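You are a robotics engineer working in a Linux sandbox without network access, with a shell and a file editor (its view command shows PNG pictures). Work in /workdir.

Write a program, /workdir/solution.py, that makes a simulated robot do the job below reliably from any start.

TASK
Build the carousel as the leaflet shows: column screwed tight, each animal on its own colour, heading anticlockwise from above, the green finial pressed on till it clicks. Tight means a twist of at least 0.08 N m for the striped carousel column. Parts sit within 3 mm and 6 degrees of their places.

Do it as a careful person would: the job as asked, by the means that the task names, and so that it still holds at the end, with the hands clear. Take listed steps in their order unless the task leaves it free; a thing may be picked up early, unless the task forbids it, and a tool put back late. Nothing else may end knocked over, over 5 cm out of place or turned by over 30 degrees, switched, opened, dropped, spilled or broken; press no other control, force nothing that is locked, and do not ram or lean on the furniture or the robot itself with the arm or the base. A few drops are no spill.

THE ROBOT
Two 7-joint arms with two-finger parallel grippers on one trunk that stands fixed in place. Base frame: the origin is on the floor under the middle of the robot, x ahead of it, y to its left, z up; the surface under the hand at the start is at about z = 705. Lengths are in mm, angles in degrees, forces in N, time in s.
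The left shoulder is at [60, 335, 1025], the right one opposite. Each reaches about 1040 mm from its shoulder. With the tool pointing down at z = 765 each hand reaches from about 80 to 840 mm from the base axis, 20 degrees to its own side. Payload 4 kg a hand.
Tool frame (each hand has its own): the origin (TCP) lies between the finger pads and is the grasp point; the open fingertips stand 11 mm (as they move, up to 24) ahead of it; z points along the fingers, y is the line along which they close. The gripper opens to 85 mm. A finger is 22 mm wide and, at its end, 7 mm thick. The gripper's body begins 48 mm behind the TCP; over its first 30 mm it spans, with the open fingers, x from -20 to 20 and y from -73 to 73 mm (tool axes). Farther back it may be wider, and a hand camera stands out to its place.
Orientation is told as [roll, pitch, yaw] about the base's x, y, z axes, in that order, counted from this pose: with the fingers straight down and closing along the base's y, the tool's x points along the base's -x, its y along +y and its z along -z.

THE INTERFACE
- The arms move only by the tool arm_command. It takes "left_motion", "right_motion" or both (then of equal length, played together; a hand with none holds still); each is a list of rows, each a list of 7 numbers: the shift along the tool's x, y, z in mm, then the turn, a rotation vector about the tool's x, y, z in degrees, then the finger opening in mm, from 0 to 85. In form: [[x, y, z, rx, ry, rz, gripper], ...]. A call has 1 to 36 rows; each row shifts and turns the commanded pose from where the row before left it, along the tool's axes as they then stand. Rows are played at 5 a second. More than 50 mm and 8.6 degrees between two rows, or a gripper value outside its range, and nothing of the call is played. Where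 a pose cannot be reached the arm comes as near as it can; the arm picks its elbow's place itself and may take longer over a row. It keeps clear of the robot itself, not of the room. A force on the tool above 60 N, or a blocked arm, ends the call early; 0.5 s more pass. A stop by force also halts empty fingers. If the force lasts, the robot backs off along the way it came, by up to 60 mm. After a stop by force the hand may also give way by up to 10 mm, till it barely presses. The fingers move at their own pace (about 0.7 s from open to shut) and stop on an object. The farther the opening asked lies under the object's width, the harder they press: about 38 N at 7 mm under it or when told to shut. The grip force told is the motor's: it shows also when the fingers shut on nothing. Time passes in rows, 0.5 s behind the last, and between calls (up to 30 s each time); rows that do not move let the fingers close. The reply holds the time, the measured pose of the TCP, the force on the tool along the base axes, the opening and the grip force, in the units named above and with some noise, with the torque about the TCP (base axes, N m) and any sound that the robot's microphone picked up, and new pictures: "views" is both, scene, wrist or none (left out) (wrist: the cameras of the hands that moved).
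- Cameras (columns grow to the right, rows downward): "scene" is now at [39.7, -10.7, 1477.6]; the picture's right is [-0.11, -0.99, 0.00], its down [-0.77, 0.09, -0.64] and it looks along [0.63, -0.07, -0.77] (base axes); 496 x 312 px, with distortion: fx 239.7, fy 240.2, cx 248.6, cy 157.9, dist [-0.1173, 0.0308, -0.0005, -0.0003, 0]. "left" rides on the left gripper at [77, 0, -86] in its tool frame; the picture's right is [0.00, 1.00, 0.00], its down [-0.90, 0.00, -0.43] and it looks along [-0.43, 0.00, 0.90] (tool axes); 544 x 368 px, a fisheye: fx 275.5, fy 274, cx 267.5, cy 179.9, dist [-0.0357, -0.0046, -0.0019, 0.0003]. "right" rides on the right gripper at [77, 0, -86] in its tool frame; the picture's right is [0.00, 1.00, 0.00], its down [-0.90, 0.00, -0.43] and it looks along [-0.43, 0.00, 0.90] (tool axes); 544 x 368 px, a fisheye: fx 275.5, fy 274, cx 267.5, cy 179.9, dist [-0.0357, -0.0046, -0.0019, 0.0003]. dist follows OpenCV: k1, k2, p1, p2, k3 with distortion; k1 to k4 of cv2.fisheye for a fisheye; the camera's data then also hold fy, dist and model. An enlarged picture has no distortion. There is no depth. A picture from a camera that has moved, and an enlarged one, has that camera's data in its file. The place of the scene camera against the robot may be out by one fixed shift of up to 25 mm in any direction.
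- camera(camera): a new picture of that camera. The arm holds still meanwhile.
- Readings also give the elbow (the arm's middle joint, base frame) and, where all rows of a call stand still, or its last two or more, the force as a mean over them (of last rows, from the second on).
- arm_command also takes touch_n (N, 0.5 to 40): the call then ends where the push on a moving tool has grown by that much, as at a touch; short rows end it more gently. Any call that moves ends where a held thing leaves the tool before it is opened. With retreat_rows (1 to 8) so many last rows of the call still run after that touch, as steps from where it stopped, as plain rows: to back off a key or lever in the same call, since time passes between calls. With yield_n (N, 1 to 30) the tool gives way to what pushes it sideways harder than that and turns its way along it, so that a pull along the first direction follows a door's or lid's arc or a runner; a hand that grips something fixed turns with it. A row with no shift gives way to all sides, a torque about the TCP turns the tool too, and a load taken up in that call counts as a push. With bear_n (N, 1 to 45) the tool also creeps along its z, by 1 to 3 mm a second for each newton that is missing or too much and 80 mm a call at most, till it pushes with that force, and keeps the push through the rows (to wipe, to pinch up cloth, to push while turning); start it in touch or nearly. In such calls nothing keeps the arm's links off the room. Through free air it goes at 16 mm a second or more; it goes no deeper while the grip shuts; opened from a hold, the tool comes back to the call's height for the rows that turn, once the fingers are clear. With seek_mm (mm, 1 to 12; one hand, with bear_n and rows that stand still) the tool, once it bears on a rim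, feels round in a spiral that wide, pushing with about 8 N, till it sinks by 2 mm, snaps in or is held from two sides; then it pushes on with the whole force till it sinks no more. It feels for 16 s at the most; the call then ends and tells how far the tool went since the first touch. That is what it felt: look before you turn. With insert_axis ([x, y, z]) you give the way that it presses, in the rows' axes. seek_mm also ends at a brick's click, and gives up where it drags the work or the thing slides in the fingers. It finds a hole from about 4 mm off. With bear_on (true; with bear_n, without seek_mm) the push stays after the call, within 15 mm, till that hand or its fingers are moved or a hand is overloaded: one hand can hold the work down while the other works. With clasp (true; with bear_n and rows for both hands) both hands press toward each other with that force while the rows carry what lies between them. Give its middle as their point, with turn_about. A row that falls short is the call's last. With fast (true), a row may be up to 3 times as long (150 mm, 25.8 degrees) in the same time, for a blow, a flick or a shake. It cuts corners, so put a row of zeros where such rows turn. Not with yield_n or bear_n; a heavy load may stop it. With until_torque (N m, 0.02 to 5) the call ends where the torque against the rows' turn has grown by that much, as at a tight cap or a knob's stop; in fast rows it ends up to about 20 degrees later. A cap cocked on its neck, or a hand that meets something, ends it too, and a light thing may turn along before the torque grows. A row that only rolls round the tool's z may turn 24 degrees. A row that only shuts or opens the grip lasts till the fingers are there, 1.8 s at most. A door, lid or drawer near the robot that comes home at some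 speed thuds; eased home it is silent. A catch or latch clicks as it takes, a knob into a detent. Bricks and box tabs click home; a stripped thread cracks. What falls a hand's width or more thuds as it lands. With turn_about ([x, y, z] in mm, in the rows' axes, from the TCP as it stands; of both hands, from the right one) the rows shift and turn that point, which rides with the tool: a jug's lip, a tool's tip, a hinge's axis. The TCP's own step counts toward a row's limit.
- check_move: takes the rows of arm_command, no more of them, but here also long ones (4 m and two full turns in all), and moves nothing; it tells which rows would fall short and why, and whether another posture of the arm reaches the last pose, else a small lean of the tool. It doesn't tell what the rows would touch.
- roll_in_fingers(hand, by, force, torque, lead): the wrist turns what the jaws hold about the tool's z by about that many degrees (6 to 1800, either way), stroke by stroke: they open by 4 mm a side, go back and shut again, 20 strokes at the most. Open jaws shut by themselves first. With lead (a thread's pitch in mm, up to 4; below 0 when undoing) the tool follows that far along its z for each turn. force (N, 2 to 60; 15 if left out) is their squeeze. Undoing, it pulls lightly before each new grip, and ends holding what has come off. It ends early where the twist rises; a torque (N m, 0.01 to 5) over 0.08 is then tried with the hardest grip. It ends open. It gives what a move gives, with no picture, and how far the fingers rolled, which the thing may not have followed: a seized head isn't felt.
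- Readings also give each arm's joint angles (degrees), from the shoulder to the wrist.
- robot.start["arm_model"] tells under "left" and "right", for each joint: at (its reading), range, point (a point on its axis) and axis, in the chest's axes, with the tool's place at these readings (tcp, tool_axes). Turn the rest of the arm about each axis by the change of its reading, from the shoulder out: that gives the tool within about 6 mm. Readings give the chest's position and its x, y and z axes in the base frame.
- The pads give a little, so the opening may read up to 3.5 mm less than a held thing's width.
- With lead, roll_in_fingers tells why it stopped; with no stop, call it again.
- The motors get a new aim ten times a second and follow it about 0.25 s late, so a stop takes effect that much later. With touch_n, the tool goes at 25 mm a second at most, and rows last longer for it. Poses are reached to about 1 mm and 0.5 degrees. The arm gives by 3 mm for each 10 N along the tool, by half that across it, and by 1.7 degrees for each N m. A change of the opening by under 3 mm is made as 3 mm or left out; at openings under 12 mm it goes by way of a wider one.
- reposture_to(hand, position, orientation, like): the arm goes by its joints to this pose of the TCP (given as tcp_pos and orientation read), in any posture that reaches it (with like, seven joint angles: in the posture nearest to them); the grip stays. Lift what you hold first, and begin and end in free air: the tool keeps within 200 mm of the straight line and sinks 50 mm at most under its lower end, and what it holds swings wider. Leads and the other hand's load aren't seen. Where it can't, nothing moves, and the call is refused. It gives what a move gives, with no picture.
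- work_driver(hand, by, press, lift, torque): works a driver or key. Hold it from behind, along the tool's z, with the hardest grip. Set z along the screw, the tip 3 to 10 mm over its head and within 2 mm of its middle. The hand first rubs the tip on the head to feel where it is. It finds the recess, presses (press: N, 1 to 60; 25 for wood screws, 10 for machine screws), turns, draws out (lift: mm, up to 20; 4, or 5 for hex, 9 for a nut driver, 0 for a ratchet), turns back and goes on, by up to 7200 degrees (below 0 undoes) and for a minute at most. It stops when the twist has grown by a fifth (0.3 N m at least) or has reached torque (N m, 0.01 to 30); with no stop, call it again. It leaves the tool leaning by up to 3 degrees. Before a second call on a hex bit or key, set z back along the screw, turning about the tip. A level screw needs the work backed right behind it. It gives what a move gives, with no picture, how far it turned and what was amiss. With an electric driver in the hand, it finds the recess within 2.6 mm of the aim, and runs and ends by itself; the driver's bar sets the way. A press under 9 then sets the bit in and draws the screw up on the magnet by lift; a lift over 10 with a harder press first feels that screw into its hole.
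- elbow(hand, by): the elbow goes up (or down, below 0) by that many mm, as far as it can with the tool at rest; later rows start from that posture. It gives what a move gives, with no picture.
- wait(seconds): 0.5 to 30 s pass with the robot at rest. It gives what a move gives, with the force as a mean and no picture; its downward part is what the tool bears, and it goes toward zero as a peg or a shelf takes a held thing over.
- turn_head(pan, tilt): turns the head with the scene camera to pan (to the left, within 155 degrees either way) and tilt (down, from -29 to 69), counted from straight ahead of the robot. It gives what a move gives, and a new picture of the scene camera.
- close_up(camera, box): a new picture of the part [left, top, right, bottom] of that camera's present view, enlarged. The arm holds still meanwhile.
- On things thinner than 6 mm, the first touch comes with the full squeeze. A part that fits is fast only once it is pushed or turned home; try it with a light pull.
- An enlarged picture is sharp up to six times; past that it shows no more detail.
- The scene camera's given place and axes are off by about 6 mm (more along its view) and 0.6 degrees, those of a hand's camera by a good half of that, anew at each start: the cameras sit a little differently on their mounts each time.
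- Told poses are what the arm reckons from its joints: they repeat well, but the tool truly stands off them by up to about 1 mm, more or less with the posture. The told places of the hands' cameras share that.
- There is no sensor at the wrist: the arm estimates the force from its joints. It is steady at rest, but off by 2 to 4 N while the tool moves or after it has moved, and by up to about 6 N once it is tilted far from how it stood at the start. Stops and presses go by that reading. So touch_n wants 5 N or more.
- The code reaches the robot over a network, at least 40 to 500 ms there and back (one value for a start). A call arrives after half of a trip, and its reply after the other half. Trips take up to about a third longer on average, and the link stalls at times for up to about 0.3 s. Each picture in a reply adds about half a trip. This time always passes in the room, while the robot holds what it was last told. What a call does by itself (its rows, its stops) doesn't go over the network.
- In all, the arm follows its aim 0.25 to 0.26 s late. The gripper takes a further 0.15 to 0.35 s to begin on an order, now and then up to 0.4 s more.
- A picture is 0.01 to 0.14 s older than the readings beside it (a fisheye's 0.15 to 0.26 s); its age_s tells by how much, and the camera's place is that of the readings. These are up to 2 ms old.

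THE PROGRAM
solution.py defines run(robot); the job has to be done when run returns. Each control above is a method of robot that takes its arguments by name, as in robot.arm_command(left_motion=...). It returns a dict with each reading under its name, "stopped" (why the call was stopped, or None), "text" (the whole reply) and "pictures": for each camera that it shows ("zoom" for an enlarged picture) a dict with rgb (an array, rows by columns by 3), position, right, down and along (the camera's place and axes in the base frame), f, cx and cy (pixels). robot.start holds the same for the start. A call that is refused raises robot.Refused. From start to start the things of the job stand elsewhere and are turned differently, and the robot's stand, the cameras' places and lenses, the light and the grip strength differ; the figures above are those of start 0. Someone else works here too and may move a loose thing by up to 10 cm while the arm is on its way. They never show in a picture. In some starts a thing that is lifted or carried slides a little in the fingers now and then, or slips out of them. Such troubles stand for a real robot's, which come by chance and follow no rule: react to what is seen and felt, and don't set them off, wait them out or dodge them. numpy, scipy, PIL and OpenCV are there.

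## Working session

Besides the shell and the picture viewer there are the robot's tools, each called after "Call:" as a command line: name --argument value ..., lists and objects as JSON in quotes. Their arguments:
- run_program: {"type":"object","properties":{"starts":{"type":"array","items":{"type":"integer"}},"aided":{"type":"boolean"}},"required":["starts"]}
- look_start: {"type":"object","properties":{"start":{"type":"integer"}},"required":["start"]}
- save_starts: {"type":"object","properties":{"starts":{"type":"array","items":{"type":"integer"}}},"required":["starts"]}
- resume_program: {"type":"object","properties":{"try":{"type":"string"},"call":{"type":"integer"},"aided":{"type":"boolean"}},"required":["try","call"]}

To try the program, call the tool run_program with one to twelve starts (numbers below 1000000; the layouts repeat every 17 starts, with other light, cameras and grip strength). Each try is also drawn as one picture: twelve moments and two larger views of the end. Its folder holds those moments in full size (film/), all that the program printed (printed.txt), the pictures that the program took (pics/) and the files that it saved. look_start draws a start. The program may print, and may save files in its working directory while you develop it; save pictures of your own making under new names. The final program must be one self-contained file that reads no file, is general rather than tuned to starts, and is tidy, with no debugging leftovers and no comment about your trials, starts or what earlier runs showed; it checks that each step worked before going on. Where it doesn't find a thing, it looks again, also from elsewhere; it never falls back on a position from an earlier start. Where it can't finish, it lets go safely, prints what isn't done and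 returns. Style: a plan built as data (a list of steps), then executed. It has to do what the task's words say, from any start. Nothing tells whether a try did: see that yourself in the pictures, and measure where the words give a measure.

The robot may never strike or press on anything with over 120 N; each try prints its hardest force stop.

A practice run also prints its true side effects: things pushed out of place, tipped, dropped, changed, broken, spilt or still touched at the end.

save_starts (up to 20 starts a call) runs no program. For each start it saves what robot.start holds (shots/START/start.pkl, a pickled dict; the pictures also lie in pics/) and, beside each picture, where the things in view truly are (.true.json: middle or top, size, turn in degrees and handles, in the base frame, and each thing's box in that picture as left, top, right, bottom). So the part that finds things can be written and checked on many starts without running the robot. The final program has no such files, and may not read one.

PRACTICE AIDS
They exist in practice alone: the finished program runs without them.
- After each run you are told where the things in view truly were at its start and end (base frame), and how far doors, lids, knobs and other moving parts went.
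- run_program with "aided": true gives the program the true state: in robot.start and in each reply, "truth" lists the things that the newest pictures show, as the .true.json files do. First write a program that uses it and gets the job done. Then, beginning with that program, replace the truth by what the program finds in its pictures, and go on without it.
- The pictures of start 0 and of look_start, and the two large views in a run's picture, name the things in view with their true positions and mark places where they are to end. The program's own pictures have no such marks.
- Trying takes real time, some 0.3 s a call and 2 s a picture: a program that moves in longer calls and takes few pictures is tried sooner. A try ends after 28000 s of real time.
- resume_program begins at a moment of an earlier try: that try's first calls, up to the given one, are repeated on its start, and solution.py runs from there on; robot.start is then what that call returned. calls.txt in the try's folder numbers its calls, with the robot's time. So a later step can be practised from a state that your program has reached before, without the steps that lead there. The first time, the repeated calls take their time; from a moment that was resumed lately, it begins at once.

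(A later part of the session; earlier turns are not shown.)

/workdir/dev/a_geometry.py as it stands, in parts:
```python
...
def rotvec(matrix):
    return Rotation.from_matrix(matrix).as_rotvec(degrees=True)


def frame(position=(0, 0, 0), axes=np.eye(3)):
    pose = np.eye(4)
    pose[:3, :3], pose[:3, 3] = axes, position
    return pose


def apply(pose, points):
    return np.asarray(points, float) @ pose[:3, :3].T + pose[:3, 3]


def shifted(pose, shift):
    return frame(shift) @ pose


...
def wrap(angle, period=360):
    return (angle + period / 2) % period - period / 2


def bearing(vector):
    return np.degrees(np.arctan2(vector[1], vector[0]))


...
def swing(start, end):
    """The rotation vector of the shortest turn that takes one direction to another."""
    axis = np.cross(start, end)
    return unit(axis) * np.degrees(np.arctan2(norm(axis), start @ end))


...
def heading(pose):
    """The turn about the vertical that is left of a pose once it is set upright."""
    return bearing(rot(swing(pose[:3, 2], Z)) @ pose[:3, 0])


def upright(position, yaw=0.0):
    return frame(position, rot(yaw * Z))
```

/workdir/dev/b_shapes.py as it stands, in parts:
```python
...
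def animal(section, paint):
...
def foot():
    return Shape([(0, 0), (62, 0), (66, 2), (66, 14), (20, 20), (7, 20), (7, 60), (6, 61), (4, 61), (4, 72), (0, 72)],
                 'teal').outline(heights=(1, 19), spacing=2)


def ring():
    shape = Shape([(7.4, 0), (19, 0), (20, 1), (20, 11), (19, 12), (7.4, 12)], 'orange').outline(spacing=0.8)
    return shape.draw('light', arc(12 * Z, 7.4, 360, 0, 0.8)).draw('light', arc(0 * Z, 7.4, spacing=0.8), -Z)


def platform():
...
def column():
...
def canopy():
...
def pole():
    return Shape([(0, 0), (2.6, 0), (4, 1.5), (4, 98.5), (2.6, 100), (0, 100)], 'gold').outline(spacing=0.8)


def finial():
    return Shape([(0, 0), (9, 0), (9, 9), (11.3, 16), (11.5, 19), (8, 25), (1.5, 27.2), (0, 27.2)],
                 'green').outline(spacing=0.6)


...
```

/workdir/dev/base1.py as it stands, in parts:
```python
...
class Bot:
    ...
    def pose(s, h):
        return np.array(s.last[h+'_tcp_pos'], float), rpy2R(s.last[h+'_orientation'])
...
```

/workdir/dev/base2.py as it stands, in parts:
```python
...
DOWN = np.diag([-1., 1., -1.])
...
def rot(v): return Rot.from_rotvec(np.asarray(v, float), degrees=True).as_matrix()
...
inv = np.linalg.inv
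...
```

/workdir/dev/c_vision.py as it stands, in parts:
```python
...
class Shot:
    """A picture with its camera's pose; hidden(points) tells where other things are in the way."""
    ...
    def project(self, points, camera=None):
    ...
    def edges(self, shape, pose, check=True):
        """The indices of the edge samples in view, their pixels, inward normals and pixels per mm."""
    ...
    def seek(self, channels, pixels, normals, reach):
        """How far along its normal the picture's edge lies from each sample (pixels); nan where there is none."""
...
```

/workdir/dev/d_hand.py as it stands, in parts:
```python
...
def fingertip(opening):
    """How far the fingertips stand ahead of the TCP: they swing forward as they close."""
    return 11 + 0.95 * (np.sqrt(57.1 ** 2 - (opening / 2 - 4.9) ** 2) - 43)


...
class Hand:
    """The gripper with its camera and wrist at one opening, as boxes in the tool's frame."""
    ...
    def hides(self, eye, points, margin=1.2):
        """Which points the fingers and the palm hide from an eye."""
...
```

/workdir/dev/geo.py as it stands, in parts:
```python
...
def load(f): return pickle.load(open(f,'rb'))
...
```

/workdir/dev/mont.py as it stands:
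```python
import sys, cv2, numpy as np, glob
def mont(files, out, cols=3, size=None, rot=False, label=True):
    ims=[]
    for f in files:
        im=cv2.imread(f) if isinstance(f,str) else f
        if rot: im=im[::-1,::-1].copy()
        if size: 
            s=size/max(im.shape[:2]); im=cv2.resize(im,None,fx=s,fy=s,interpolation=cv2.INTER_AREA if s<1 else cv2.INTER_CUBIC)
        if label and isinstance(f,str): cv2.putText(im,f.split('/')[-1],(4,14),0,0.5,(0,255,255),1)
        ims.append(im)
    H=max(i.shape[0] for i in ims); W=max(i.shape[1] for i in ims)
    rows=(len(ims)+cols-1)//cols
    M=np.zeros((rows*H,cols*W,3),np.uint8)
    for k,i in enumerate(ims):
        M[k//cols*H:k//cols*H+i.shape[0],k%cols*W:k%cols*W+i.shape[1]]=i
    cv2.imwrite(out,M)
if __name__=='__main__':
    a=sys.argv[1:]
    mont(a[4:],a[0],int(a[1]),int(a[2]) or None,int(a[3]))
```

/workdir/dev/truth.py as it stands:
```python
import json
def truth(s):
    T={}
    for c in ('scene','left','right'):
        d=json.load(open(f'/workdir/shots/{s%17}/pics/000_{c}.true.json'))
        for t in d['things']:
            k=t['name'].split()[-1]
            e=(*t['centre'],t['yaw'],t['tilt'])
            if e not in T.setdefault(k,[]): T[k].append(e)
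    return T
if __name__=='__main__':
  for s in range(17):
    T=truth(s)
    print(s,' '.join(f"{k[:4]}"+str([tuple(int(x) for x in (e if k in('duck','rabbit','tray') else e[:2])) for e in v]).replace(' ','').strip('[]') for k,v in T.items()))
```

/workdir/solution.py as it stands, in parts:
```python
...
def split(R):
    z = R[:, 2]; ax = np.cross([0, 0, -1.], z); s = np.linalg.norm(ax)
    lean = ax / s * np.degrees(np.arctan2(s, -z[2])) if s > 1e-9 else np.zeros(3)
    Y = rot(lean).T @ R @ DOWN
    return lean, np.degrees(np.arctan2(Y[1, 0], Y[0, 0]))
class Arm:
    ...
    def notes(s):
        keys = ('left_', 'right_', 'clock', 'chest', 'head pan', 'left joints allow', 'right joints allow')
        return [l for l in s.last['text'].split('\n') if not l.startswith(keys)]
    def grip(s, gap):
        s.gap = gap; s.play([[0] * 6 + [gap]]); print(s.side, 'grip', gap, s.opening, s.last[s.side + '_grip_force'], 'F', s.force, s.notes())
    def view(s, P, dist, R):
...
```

View /workdir/tmp/m.png

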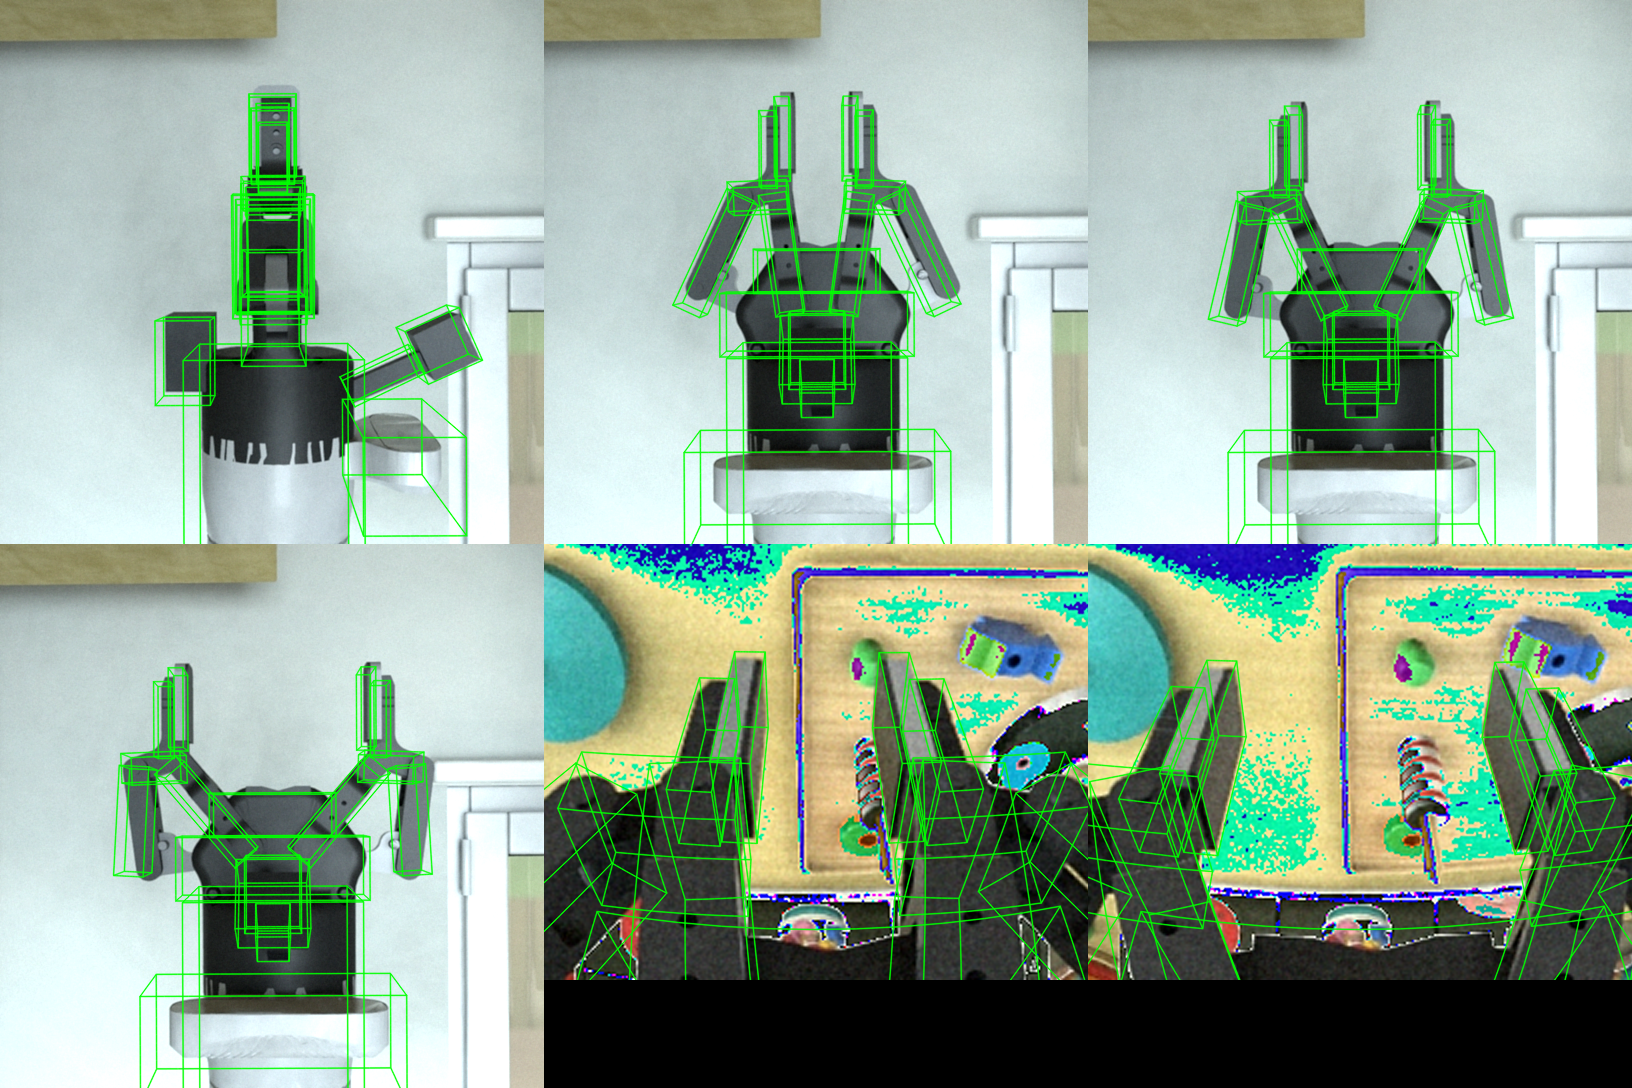

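```bash
cd /workdir && sed -i 's/shot.picture\[.rgb.\]\[:,:,::-1\]\*gain/shot.picture["rgb"][:,:,::-1]*float(gain)/' dev/vt.py
cat > dev/e_arm.py <<'E'
# ----------------------------------------------------------------------------------------------- arm

def attitude(yaw, lean=(0, 0, 0)):
    """The tool's axes, turned by yaw about the vertical and then leaned by a rotation vector."""
    return rot(lean) @ rot(yaw * Z) @ DOWN


def yaw_and_lean(pose):
    lean = swing(-Z, pose[:3, 2])
    return bearing(rot(-lean) @ pose[:3, :3] @ DOWN @ X), lean


class Arm:
    WRIST, LONGEST, SHORTEST = 309.5, 728, 290  # from the TCP to the wrist; from the shoulder to the wrist

    def __init__(self, robot, side):
        self.robot, self.side, self.sign = robot, side, 1 if side == 'left' else -1
        self.shoulder = np.array([60, 335 * self.sign, 1025])
        self.read(robot.start)
        self.gap = min(self.opening, 85)
        picture = robot.start['pictures'][side]
        self.mount = inv(self.pose) @ camera_pose(picture)

    def read(self, reply):
        def reading(name):
            return np.array(reply[f'{self.side}_{name}'], float)
        turn = Rotation.from_euler('xyz', reading('orientation'), degrees=True).as_matrix()
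        self.pose, self.opening = frame(reading('tcp_pos'), turn @ DOWN), float(reading('opening'))
        self.force, self.joints, self.reply = reading('contact_force'), reading('joint angles'), reply
        return reply

    def wrist(self, pose):
        return pose[:3, 3] - self.WRIST * pose[:3, 2] - self.shoulder

    def roll(self, pose):
        """About what the last joint reads at a pose."""
        return wrap(160 - self.sign * (yaw_and_lean(pose)[0] - bearing(self.wrist(pose)))) + 20

    def path(self, end, start=None, step=45.0):
        """Poses along the straight line, with the turn taken the way that the last joint allows."""
        roll = self.joints[6] if start is None else self.roll(start)
        start = self.pose if start is None else start
        (yaw, lean), (end_yaw, end_lean) = yaw_and_lean(start), yaw_and_lean(end)
        turn, shift = wrap(end_yaw - yaw), end[:3, 3] - start[:3, 3]
        if abs(turn) > 25:
            roll -= self.sign * (turn - wrap(bearing(self.wrist(end)) - bearing(self.wrist(start))))
            turn -= self.sign * 360 * round((self.roll(end) - roll) / 360)
        count = int(np.ceil(max(norm(shift) / step, np.hypot(turn, norm(end_lean - lean)) / 8.2, 1)))
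        return [frame(start[:3, 3] + t * shift, attitude(yaw + t * turn, lean + t * (end_lean - lean)))
                for t in np.arange(1, count + 1) / count]

    def follow(self, poses, still=0, **options):
        """Plays poses as rows; false if the call was stopped."""
        steps = [inv(a) @ b for a, b in zip([self.pose] + poses, poses)] + [np.eye(4)] * still
        rows = [[*map(float, step[:3, 3]), *map(float, rotvec(step[:3, :3])), float(self.gap)] for step in steps]
        for first in range(0, len(rows), 36):
            self.read(self.robot.arm_command(**{f'{self.side}_motion': rows[first:first + 36]}, **options))
            DEBUG.call(self, poses, options)
            if self.reply['stopped']:
                return False
        return True

    def move(self, pose, step=45.0, still=0, **options):
        return self.follow(self.path(pose, step=step), still, **options)

    def settle(self, pose, within=0.35):
        """Moves to a pose and takes out what is left of the error."""
        for _ in range(5):
            self.move(pose, still=1)
            if norm(self.pose[:3, 3] - pose[:3, 3]) < within and norm(rotvec(self.pose[:3, :3] @ pose[:3, :3].T)) < 0.5:
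                break

    def grip(self, gap):
        self.gap = float(np.clip(gap, 0, 85))
        self.follow([], still=1)

    def shot(self, centre=None, radius=None):
        """A picture from the hand's camera: the whole view, or enlarged on a ball."""
        tool, hand = self.pose.copy(), Hand(self.opening)
        camera = tool @ self.mount
        if centre is None:
            picture = self.robot.camera(camera=self.side)['pictures'][self.side]
        else:
            lens = Shot(self.robot.start['pictures'][self.side], camera)
            half = np.clip(lens.focal[0] * np.arcsin(min(radius / norm(centre - camera[:3, 3]), 0.9)), 45, 170)
            middle = np.clip(lens.project(centre), half, lens.size - half)
            picture = self.robot.close_up(camera=self.side, box=[*map(float, middle - half), *map(float, middle + half)])
            picture = picture['pictures']['zoom']
            told = camera_pose(picture)
            camera = camera @ frame(axes=rot(rotvec((tool @ self.told)[:3, :3].T @ told[:3, :3])))
        shot = Shot(picture, camera, lambda points: hand.hides(self.mount[:3, 3], apply(inv(tool), points)))
        DEBUG.shot(self, shot)
        return shot


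def camera_pose(picture):
    axes = np.array([picture['right'], picture['down'], picture['along']], float).T
    return frame(picture['position'], Rotation.from_matrix(axes).as_matrix())


E
python3 - <<'E'
import pickle,glob,numpy as np
from scipy.spatial.transform import Rotation as R
for f in ['runs/005_start10/dog0.pkl','runs/005_start10/own26.pkl']+glob.glob('runs/004_start16/*.pkl')[:40:5]:
    p=pickle.load(open('/workdir/'+f,'rb')); T=p['tool'][:3,:3] if 'tool' in p else p['R']
    A=T.T@np.array([p['right'],p['down'],p['along']]).T
    print(f,{k:v for k,v in p.items() if k in('f','fy','cx','cy','model')},p['rgb'].shape,np.round(A[:,2],3))
E
grep -n "close_up" runs/003_start16/calls.txt runs/002_start16/calls.txt runs/004_start16/calls.txt | head -20 | cut -c1-200
```

```text
runs/005_start10/dog0.pkl {'f': 1623.5, 'cx': 271.8, 'cy': 271.4} (544, 544, 3) [-0.429 -0.     0.903]
runs/005_start10/own26.pkl {'f': 275.5, 'cx': 267.5, 'cy': 179.9, 'fy': 274.0, 'model': 'fisheye'} (368, 544, 3) [-0.43  -0.001  0.903]
runs/004_start16/fish1.pkl {'f': 1453.4, 'cx': 271.8, 'cy': 271.1} (544, 544, 3) [-0.432  0.001  0.902]
runs/004_start16/duck2.pkl {'f': 1453.4, 'cx': 271.8, 'cy': 271.1} (544, 544, 3) [-0.43   0.001  0.903]
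runs/004_start16/platform1.pkl {'f': 761.0, 'cx': 271.8, 'cy': 271.4} (544, 544, 3) [-0.43   0.001  0.903]
runs/004_start16/platform2.pkl {'f': 761.0, 'cx': 271.8, 'cy': 271.4} (544, 544, 3) [-0.431  0.001  0.902]
runs/004_start16/dog1.pkl {'f': 1453.4, 'cx': 271.8, 'cy': 271.1} (544, 544, 3) [-0.43   0.     0.903]
runs/004_start16/plat12.pkl {'f': 761.0, 'cx': 271.8, 'cy': 271.4} (544, 544, 3) [-0.43   0.001  0.903]
runs/004_start16/canopy7.pkl {'f': 761.0, 'cx': 271.8, 'cy': 271.4} (544, 544, 3) [-0.431 -0.002  0.902]
runs/004_start16/pole2.pkl {'f': 1012.8, 'cx': 271.8, 'cy': 271.3} (544, 544, 3) [-0.43  -0.     0.903]
runs/003_start16/calls.txt:3:3 4.0 s close_up
runs/003_start16/calls.txt:4:4 4.2 s close_up
runs/003_start16/calls.txt:5:5 4.3 s close_up
runs/003_start16/calls.txt:6:6 4.4 s close_up
runs/003_start16/calls.txt:7:7 4.5 s close_up
runs/003_start16/calls.txt:8:8 4.6 s close_up
runs/003_start16/calls.txt:9:9 4.7 s close_up
runs/003_start16/calls.txt:10:10 4.8 s close_up
runs/003_start16/calls.txt:11:11 4.9 s close_up
runs/003_start16/calls.txt:13:13 7.0 s close_up
runs/003_start16/calls.txt:15:15 8.5 s close_up
runs/003_start16/calls.txt:17:17 9.6 s close_up
runs/003_start16/calls.txt:19:19 11.1 s close_up
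runs/003_start16/calls.txt:21:21 12.8 s close_up
runs/003_start16/calls.txt:23:23 14.1 s close_up
runs/003_start16/calls.txt:25:25 16.4 s close_up
runs/003_start16/calls.txt:28:28 22.1 s close_up
runs/003_start16/calls.txt:30:30 24.4 s close_up
runs/003_start16/calls.txt:32:32 25.6 s close_up
runs/003_start16/calls.txt:34:34 27.7 s close_up
```

```bash
cd /workdir && cat > dev/debug.py <<'E'
import pickle, time
np.set_printoptions(precision=2, suppress=True, linewidth=200)
def show(T): return f'{T[:3,3]} yaw {heading(T):.1f} tilt {swing(Z,T[:3,2])[:2]}'
def overlay(shot,items,s=1,gain=1.3):
    im=cv2.resize(np.clip(shot.picture['rgb'][:,:,::-1]*float(gain),0,255).astype(np.uint8),None,fx=s,fy=s,interpolation=cv2.INTER_CUBIC)
    for shape,pose in items:
        index,pixels,normals,scale=shot.edges(shape,pose)
        if not len(index): continue
        miss=shot.seek(shape.channels[index],pixels,normals,np.maximum(.8*scale,2))/scale
        for u,m in zip(pixels,miss):
            c=(0,255,0) if abs(m)<.25 else (255,255,0) if abs(m)<.5 else (255,0,255)
            cv2.circle(im,tuple(int(v) for v in ((u+.5)*s-.5)*16),14,c,-1,cv2.LINE_AA,4)
    return im
class Debug:
    n=0; verbose=True; keep=True
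    def say(s,*a): print(*a)
    def call(s,arm,poses,options):
        keys=('left_','right_','clock','chest','head pan','left joints allow','right joints allow')
        notes=[l for l in arm.reply['text'].split('\n') if l and not l.startswith(keys)]
        e=f'{arm.pose[:3,3]} err {arm.pose[:3,3]-poses[-1][:3,3]} {rotvec(arm.pose[:3,:3]@poses[-1][:3,:3].T)}' if poses else ''
        if s.verbose or notes: print(f"   t{arm.reply['clock']:.0f}",arm.side[0],len(poses),e,'F',arm.force,'M',np.array(arm.reply[arm.side+'_ft_torque']),'o',arm.opening,'q',np.round(arm.joints).astype(int),options or '',notes or '')
    def shot(s,arm,shot):
        s.n+=1; shot.number=s.n
        if s.keep: pickle.dump(dict(picture=shot.picture,tool=arm.pose.copy(),side=arm.side,opening=arm.opening,camera=shot.camera.copy(),mount=arm.mount.copy()),open(f's{s.n:03d}.pkl','wb'))
    def fit(s,name,shape,shots,r,draw=True):
        print(' FIT',name,[x.number for x in shots],show(r.pose),round(r.share,2),r.count)
        if draw:
            for x in shots[-2:]: cv2.imwrite(f'f{x.number:03d}_{name}.jpg',overlay(x,[(shape,r.pose)]))
DEBUG=Debug()
E
cat > dev/x1.py <<'E'
SH=dict(foot=foot(),ring=ring(),platform=platform(),column=column(),canopy=canopy(),pole=pole(),finial=finial(),
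  dog=animal(PROF['dog'],'red'),duck=animal(PROF['duck'],'yellow'),fish=animal(PROF['fish'],'blue'),rabbit=animal(PROF['rabbit'],'pink'))
def view(arm,P,dist,R):
    arm.move(frame(np.array(P,float)-R@(arm.mount[:3,3]+arm.mount[:3,2]*dist),R),still=2)
def measure(arm,name,guess,views,dist=230,mount=None,spread=[5,5,5,3,3,8]):
    sh=SH[name]; c=apply(guess,sh.centre); shots=[]
    for yaw,pitch in views:
        view(arm,c,dist,rot(yaw*Z)@rot(pitch*Y)@DOWN); shots.append(arm.shot(c,sh.radius+10))
    if mount is not None:
        guess=fit(sh,shots[:1],guess,[10,10,10,3,3,8],10).pose
    r=fit(sh,shots,guess,spread,8 if mount is not None else 4,mount); DEBUG.fit(name,sh,shots,r)
    return r.pose
def pick(arm,name,pose,tool,wide,shut,up=120):
    arm.gap=wide
    arm.move(shifted(tool,up*Z)); arm.move(shifted(tool,45*Z)); arm.settle(shifted(tool,40*Z))
    s=arm.shot(apply(pose,SH[name].centre),SH[name].radius+8); DEBUG.fit(name,SH[name],[s],fit(SH[name],[s],pose,[3,3,3,2,2,4],2))
    arm.move(tool,step=10,touch_n=8,still=1); arm.grip(shut); print('grip force',arm.reply[arm.side+'_grip_force'])
    held=inv(arm.pose)@pose
    arm.move(shifted(arm.pose,up*Z),step=25,still=2)
    return inhand(arm,name,held)
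def inhand(arm,name,held):
    pose=arm.pose@held
    s=arm.shot(apply(pose,SH[name].centre),SH[name].radius+8); r=fit(SH[name],[s],pose,[3,3,3,3,3,4],3); DEBUG.fit(name+'_held',SH[name],[s],r)
    d=inv(arm.pose)@r.pose; print('  in hand change',d[:3,3]-held[:3,3],rotvec(d[:3,:3]@held[:3,:3].T))
    return held
def put(arm,name,held,place,above,wide,up=130,**kw):
    tool=place@inv(held)
    arm.move(shifted(tool,(above+50)*Z)); arm.settle(shifted(tool,above*Z))
    inhand(arm,name,held)
    arm.move(shifted(tool,-3*Z),step=10,touch_n=7,**kw); print('PUT',name,'left to go',(arm.pose@held)[:3,3]-place[:3,3])
    if wide:
        arm.grip(wide); arm.move(shifted(arm.pose,up*Z),step=25)
def run(robot):
    L,R=Arm(robot,'left'),Arm(robot,'right')
    for a in (L,R): a.told=a.mount.copy()
    R.move(frame([400,-450,1000],attitude(-180)))
    S={}
    m0=L.mount.copy()
    S['platform']=measure(L,'platform',upright([674,268,711],TR['platform'][0][3]+45),[(60,-15),(110,10),(180,15),(250,10),(180,35)],270,L.mount)
    d=inv(m0)@L.mount; print('mount',d[:3,3],rotvec(d[:3,:3]))
    S['foot']=measure(L,'foot',upright([632,-57,705]),[(150,25),(90,10),(210,15)],250)
    L.shot(); L.shot(np.array([632,-57,775.]),10); L.shot(np.array([716,115,717.]),20)
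    S['ring']=measure(L,'ring',upright([716,115,711]),[(160,25),(100,10)])
    F=upright(S['foot'][:3,3])
    held=pick(L,'ring',upright(S['ring'][:3,3]),frame(S['ring'][:3,3]+(fingertip(40)+2)*Z,attitude(180)),56,30,150)
    put(L,'ring',held,shifted(F,20*Z),58,52)
    measure(L,'ring',shifted(F,20*Z),[(150,10),(90,10)])
    held=pick(L,'platform',upright(S['platform'][:3,3],heading(S['platform'])),frame(S['platform'][:3,3]+(fingertip(32)+15.5)*Z,attitude(180)),48,0,160)
    P=upright(F[:3,3]+32*Z,heading(S['platform'])-30)
    put(L,'platform',held,P,46,48)
    S['platform']=measure(L,'platform',P,[(150,20),(90,10)],270)
    S['column']=measure(L,'column',upright([636,120,711]),[(160,10),(100,0)],250)
    held=pick(L,'column',upright(S['column'][:3,3]),frame(S['column'][:3,3]+67*Z,attitude(170)),42,0,140)
    put(L,'column',held,upright(F[:3,3]+61*Z,-20),16,None)
    S['held']=held; S['mountL']=L.mount
    pickle.dump(S,open('state.pkl','wb'))
    L.shot()
    for k in range(3):
        r=L.read(robot.roll_in_fingers(hand='left',by=1800,force=15,torque=0.2,lead=1.25)); DEBUG.call(L,[L.pose],{}); print({k:v for k,v in r.items() if not k.startswith(('left','right','text','pict','chest'))})
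        L.shot()
        if r['stopped'] or 'twist' in r['text']: break
    L.grip(50); L.move(shifted(L.pose,100*Z))
    measure(L,'column',shifted(F,61*Z),[(150,-5),(90,-5)],250)
    measure(L,'foot',F,[(150,-15),(90,-15)],250)
E
cat > dev/mkx.py <<'E'
import sys,re; sys.path.insert(0,'/workdir/dev')
from truth import truth
D='/workdir/dev/'
src=''.join(open(D+f+'.py').read() for f in ('a_geometry','b_shapes','c_vision','d_hand','e_arm','debug','prof0'))
src+=f'\nTR={truth(int(sys.argv[1]))}\n'
for f in sys.argv[2:]: src+=open(D+f+'.py').read()+'\n'
open('/workdir/solution.py','w').write(src); compile(src,'s','exec')
E
python3 dev/mkx.py 9 x1
```

```text
(no output)
```

Call:
run_program --starts '[9]' --aided true

```text
start 9: the program ran to its end; ended at 325 s after 113 calls; force stops 0; side effects: none; picture: runs/007_start9/film.png
truly, at the start (base frame, mm): carousel foot middle [632.0, -57.0, 741.0], turned 178.0 degrees; wooden spacer ring middle [716.0, 115.0, 717.0], turned -93.0 degrees; carousel platform middle [674.0, 268.0, 725.0], turned -73.0 degrees; carousel pole middle [560.0, -245.0, 761.0], turned -90.0 degrees; carousel pole middle [610.0, -245.0, 761.0], turned -90.0 degrees; carousel pole middle [660.0, -245.0, 761.0], turned -90.0 degrees; carousel pole middle [710.0, -245.0, 761.0], turned -90.0 degrees; carousel dog middle [558.0, 308.0, 732.0], turned -85.0 degrees; carousel duck middle [547.0, -334.0, 731.0], turned 85.0 degrees; carousel fish middle [555.0, 194.0, 729.0], turned -105.0 degrees; carousel rabbit middle [549.0, -435.0, 733.0], turned -80.0 degrees; carousel canopy middle [665.0, -395.0, 730.0], turned -80.0 degrees; striped carousel column middle [636.0, 120.0, 765.0], turned -93.0 degrees;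 carousel finial middle [560.0, 116.0, 724.0], turned -93.0 degrees; wooden play tray middle [641.0, 219.0, 712.0], turned -93.0 degrees; wooden play tray middle [635.0, -350.0, 718.0], turned -90.0 degrees
truly, at the end (base frame, mm): carousel foot middle [624.0, -51.0, 741.0], turned 14.0 degrees; carousel platform middle [624.0, -51.0, 751.0], turned 101.0 degrees; carousel pole middle [560.0, -245.0, 761.0], turned -90.0 degrees; carousel pole middle [610.0, -245.0, 761.0], turned -90.0 degrees; carousel pole middle [660.0, -245.0, 761.0], turned -90.0 degrees; carousel pole middle [710.0, -245.0, 761.0], turned -90.0 degrees; carousel dog middle [558.0, 308.0, 732.0], turned -85.0 degrees; carousel duck middle [547.0, -334.0, 731.0], turned 85.0 degrees; carousel fish middle [555.0, 194.0, 729.0], turned -105.0 degrees; carousel rabbit middle [549.0, -435.0, 733.0], turned -80.0 degrees; carousel canopy middle [665.0, -395.0, 730.0], turned -80.0 degrees; striped carousel column middle [624.0, -51.0, 820.0], turned 83.0 degrees; carousel finial middle [560.0, 116.0, 724.0], turned -93.0 degrees; leaflet middle [904.0, 81.0, 838.0], turned -86.0 degrees; left birch drawer middle [631.0, -56.0, 591.0], slid to 0.0 (shut 0.0, open 304.0); wooden play tray middle [635.0, -350.0, 718.0], turned -90.0 degrees
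truly, parts that move: top grey drawer slides from 0 (shut) to 296 (open) mm: 0 at the start, 0 to 0 on the way, 0 at the end; left birch drawer slides from 0 (shut) to 304 (open) mm: 0 at the start, 0 to 0 on the way, 0 at the end
5.0], 'yaw': -80.0, 'tilt': 0, 'foot_top_z': [711.0, 756.0]}, {'name': 'carousel canopy', 'centre': [665.0, -395.0, 730.0], 'size': [148.0, 148.0, 38.0], 'yaw': -80.0, 'tilt': 0, 'foot_top_z': [711.0, 749.0]}, {'name': 'striped carousel column', 'centre': [624.0, -51.0, 820.0], 'size': [26.0, 26.0, 109.0], 'yaw': 83.0, 'tilt': 0, 'foot_top_z': [766.0, 875.0]}, {'name': 'carousel finial', 'centre': [560.0, 116.0, 724.0], 'size': [23.0, 23.0, 27.0], 'yaw': -93.0, 'tilt': 0, 'foot_top_z': [711.0, 738.0]}, {'name': 'left birch drawer', 'centre': [631.0, -56.0, 591.0], 'handles': [[450.0, -56.0, 610.0]], 'moves': 'slides', 'axis': [-1.0, 0.0, 0.0], 'now': 0.0, 'shut_open': [0.0, 304.0]}, {'name': 'wooden play tray', 'centre': [641.0, 219.0, 712.0], 'size': [300.0, 260.0, 14.0], 'yaw': -93.0, 'tilt': 0, 'foot_top_z': [705.0, 719.0]}]}
   t318 l 0  F [ 0.9 -1.6  0.5] M [ 0.29  0.25 -0.18] o 50.4 q [ 25  65 -30  41  27  78 155]  
   t319 l 3 [623.  -50.8 936.7] err [-1.2 -0.3 -0.4] [-0.  -0.  -0.1] F [ 0.6 -0.6 -1.1] M [ 0.01  0.15 -0.18] o 50.4 q [ 27  62 -30  29  26  92 158]  
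   t322 l 21 [636.8 -59.4 943.3] err [-34.95  21.58 -16.72] [  -6.73    0.25 -117.98] F [-0.4 -0.7 -0.3] M [ 0.2  -0.03 -0.23] o 50.4 q [ 34  72 -23   2  23 107 114]  ['left hand out of reach, approached as far as the arm can: row 7 (row 7: joint 4 at its end (1 is at the shoulder); short by 4.0 mm and 5.0 degrees)']
   t323 l 8 [635.2 -61.3 945.2] err [  4.66  42.19 -14.82] [ -4.53   2.76 -53.65] F [ 0.7 -0.9  0.2] M [ 0.26  0.16 -0.07] o 50.4 q [ 34  71 -20   2  20 107 109]  ['left hand out of reach, approached as far as the arm can: row 1 (row 1: joint 4 at its end (1 is at the shoulder); short by 3.0 mm and 3.0 degrees)']
 FIT column [33, 34] [624.85 -48.84 772.25] yaw 1.1 tilt [0.34 1.05] 0.48 208
   t324 l 14 [635.8 -61.9 942.2] err [-56.26  30.8   71.95] [ -17.73   -0.79 -110.3 ] F [-0.3 -1.7  0.1] M [ 0.35 -0.06 -0.09] o 50.4 q [ 34  71 -20   2  20 107 106]  ['left hand out of reach, approached as far as the arm can: row 1 (row 1: joint 4 at its end (1 is at the shoulder); short by 5.0 mm and 5.0 degrees)']
   t325 l 7 [634.  -65.3 936.2] err [ 3.46 61.63 65.95] [-13.1    6.77 -47.12] F [-0.4 -1.1  0.2] M [ 0.23 -0.06 -0.07] o 50.4 q [ 35  72 -20   1  20 107 103]  ['left hand out of reach, approached as far as the arm can: row 1 (row 1: joint 4 at its end (1 is at the shoulder); short by 7.0 mm and 4.0 degrees)']
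 FIT foot [35, 36] [631.66 -56.55 705.41] yaw 0.0 tilt [0. 0.] 0.0 0
```

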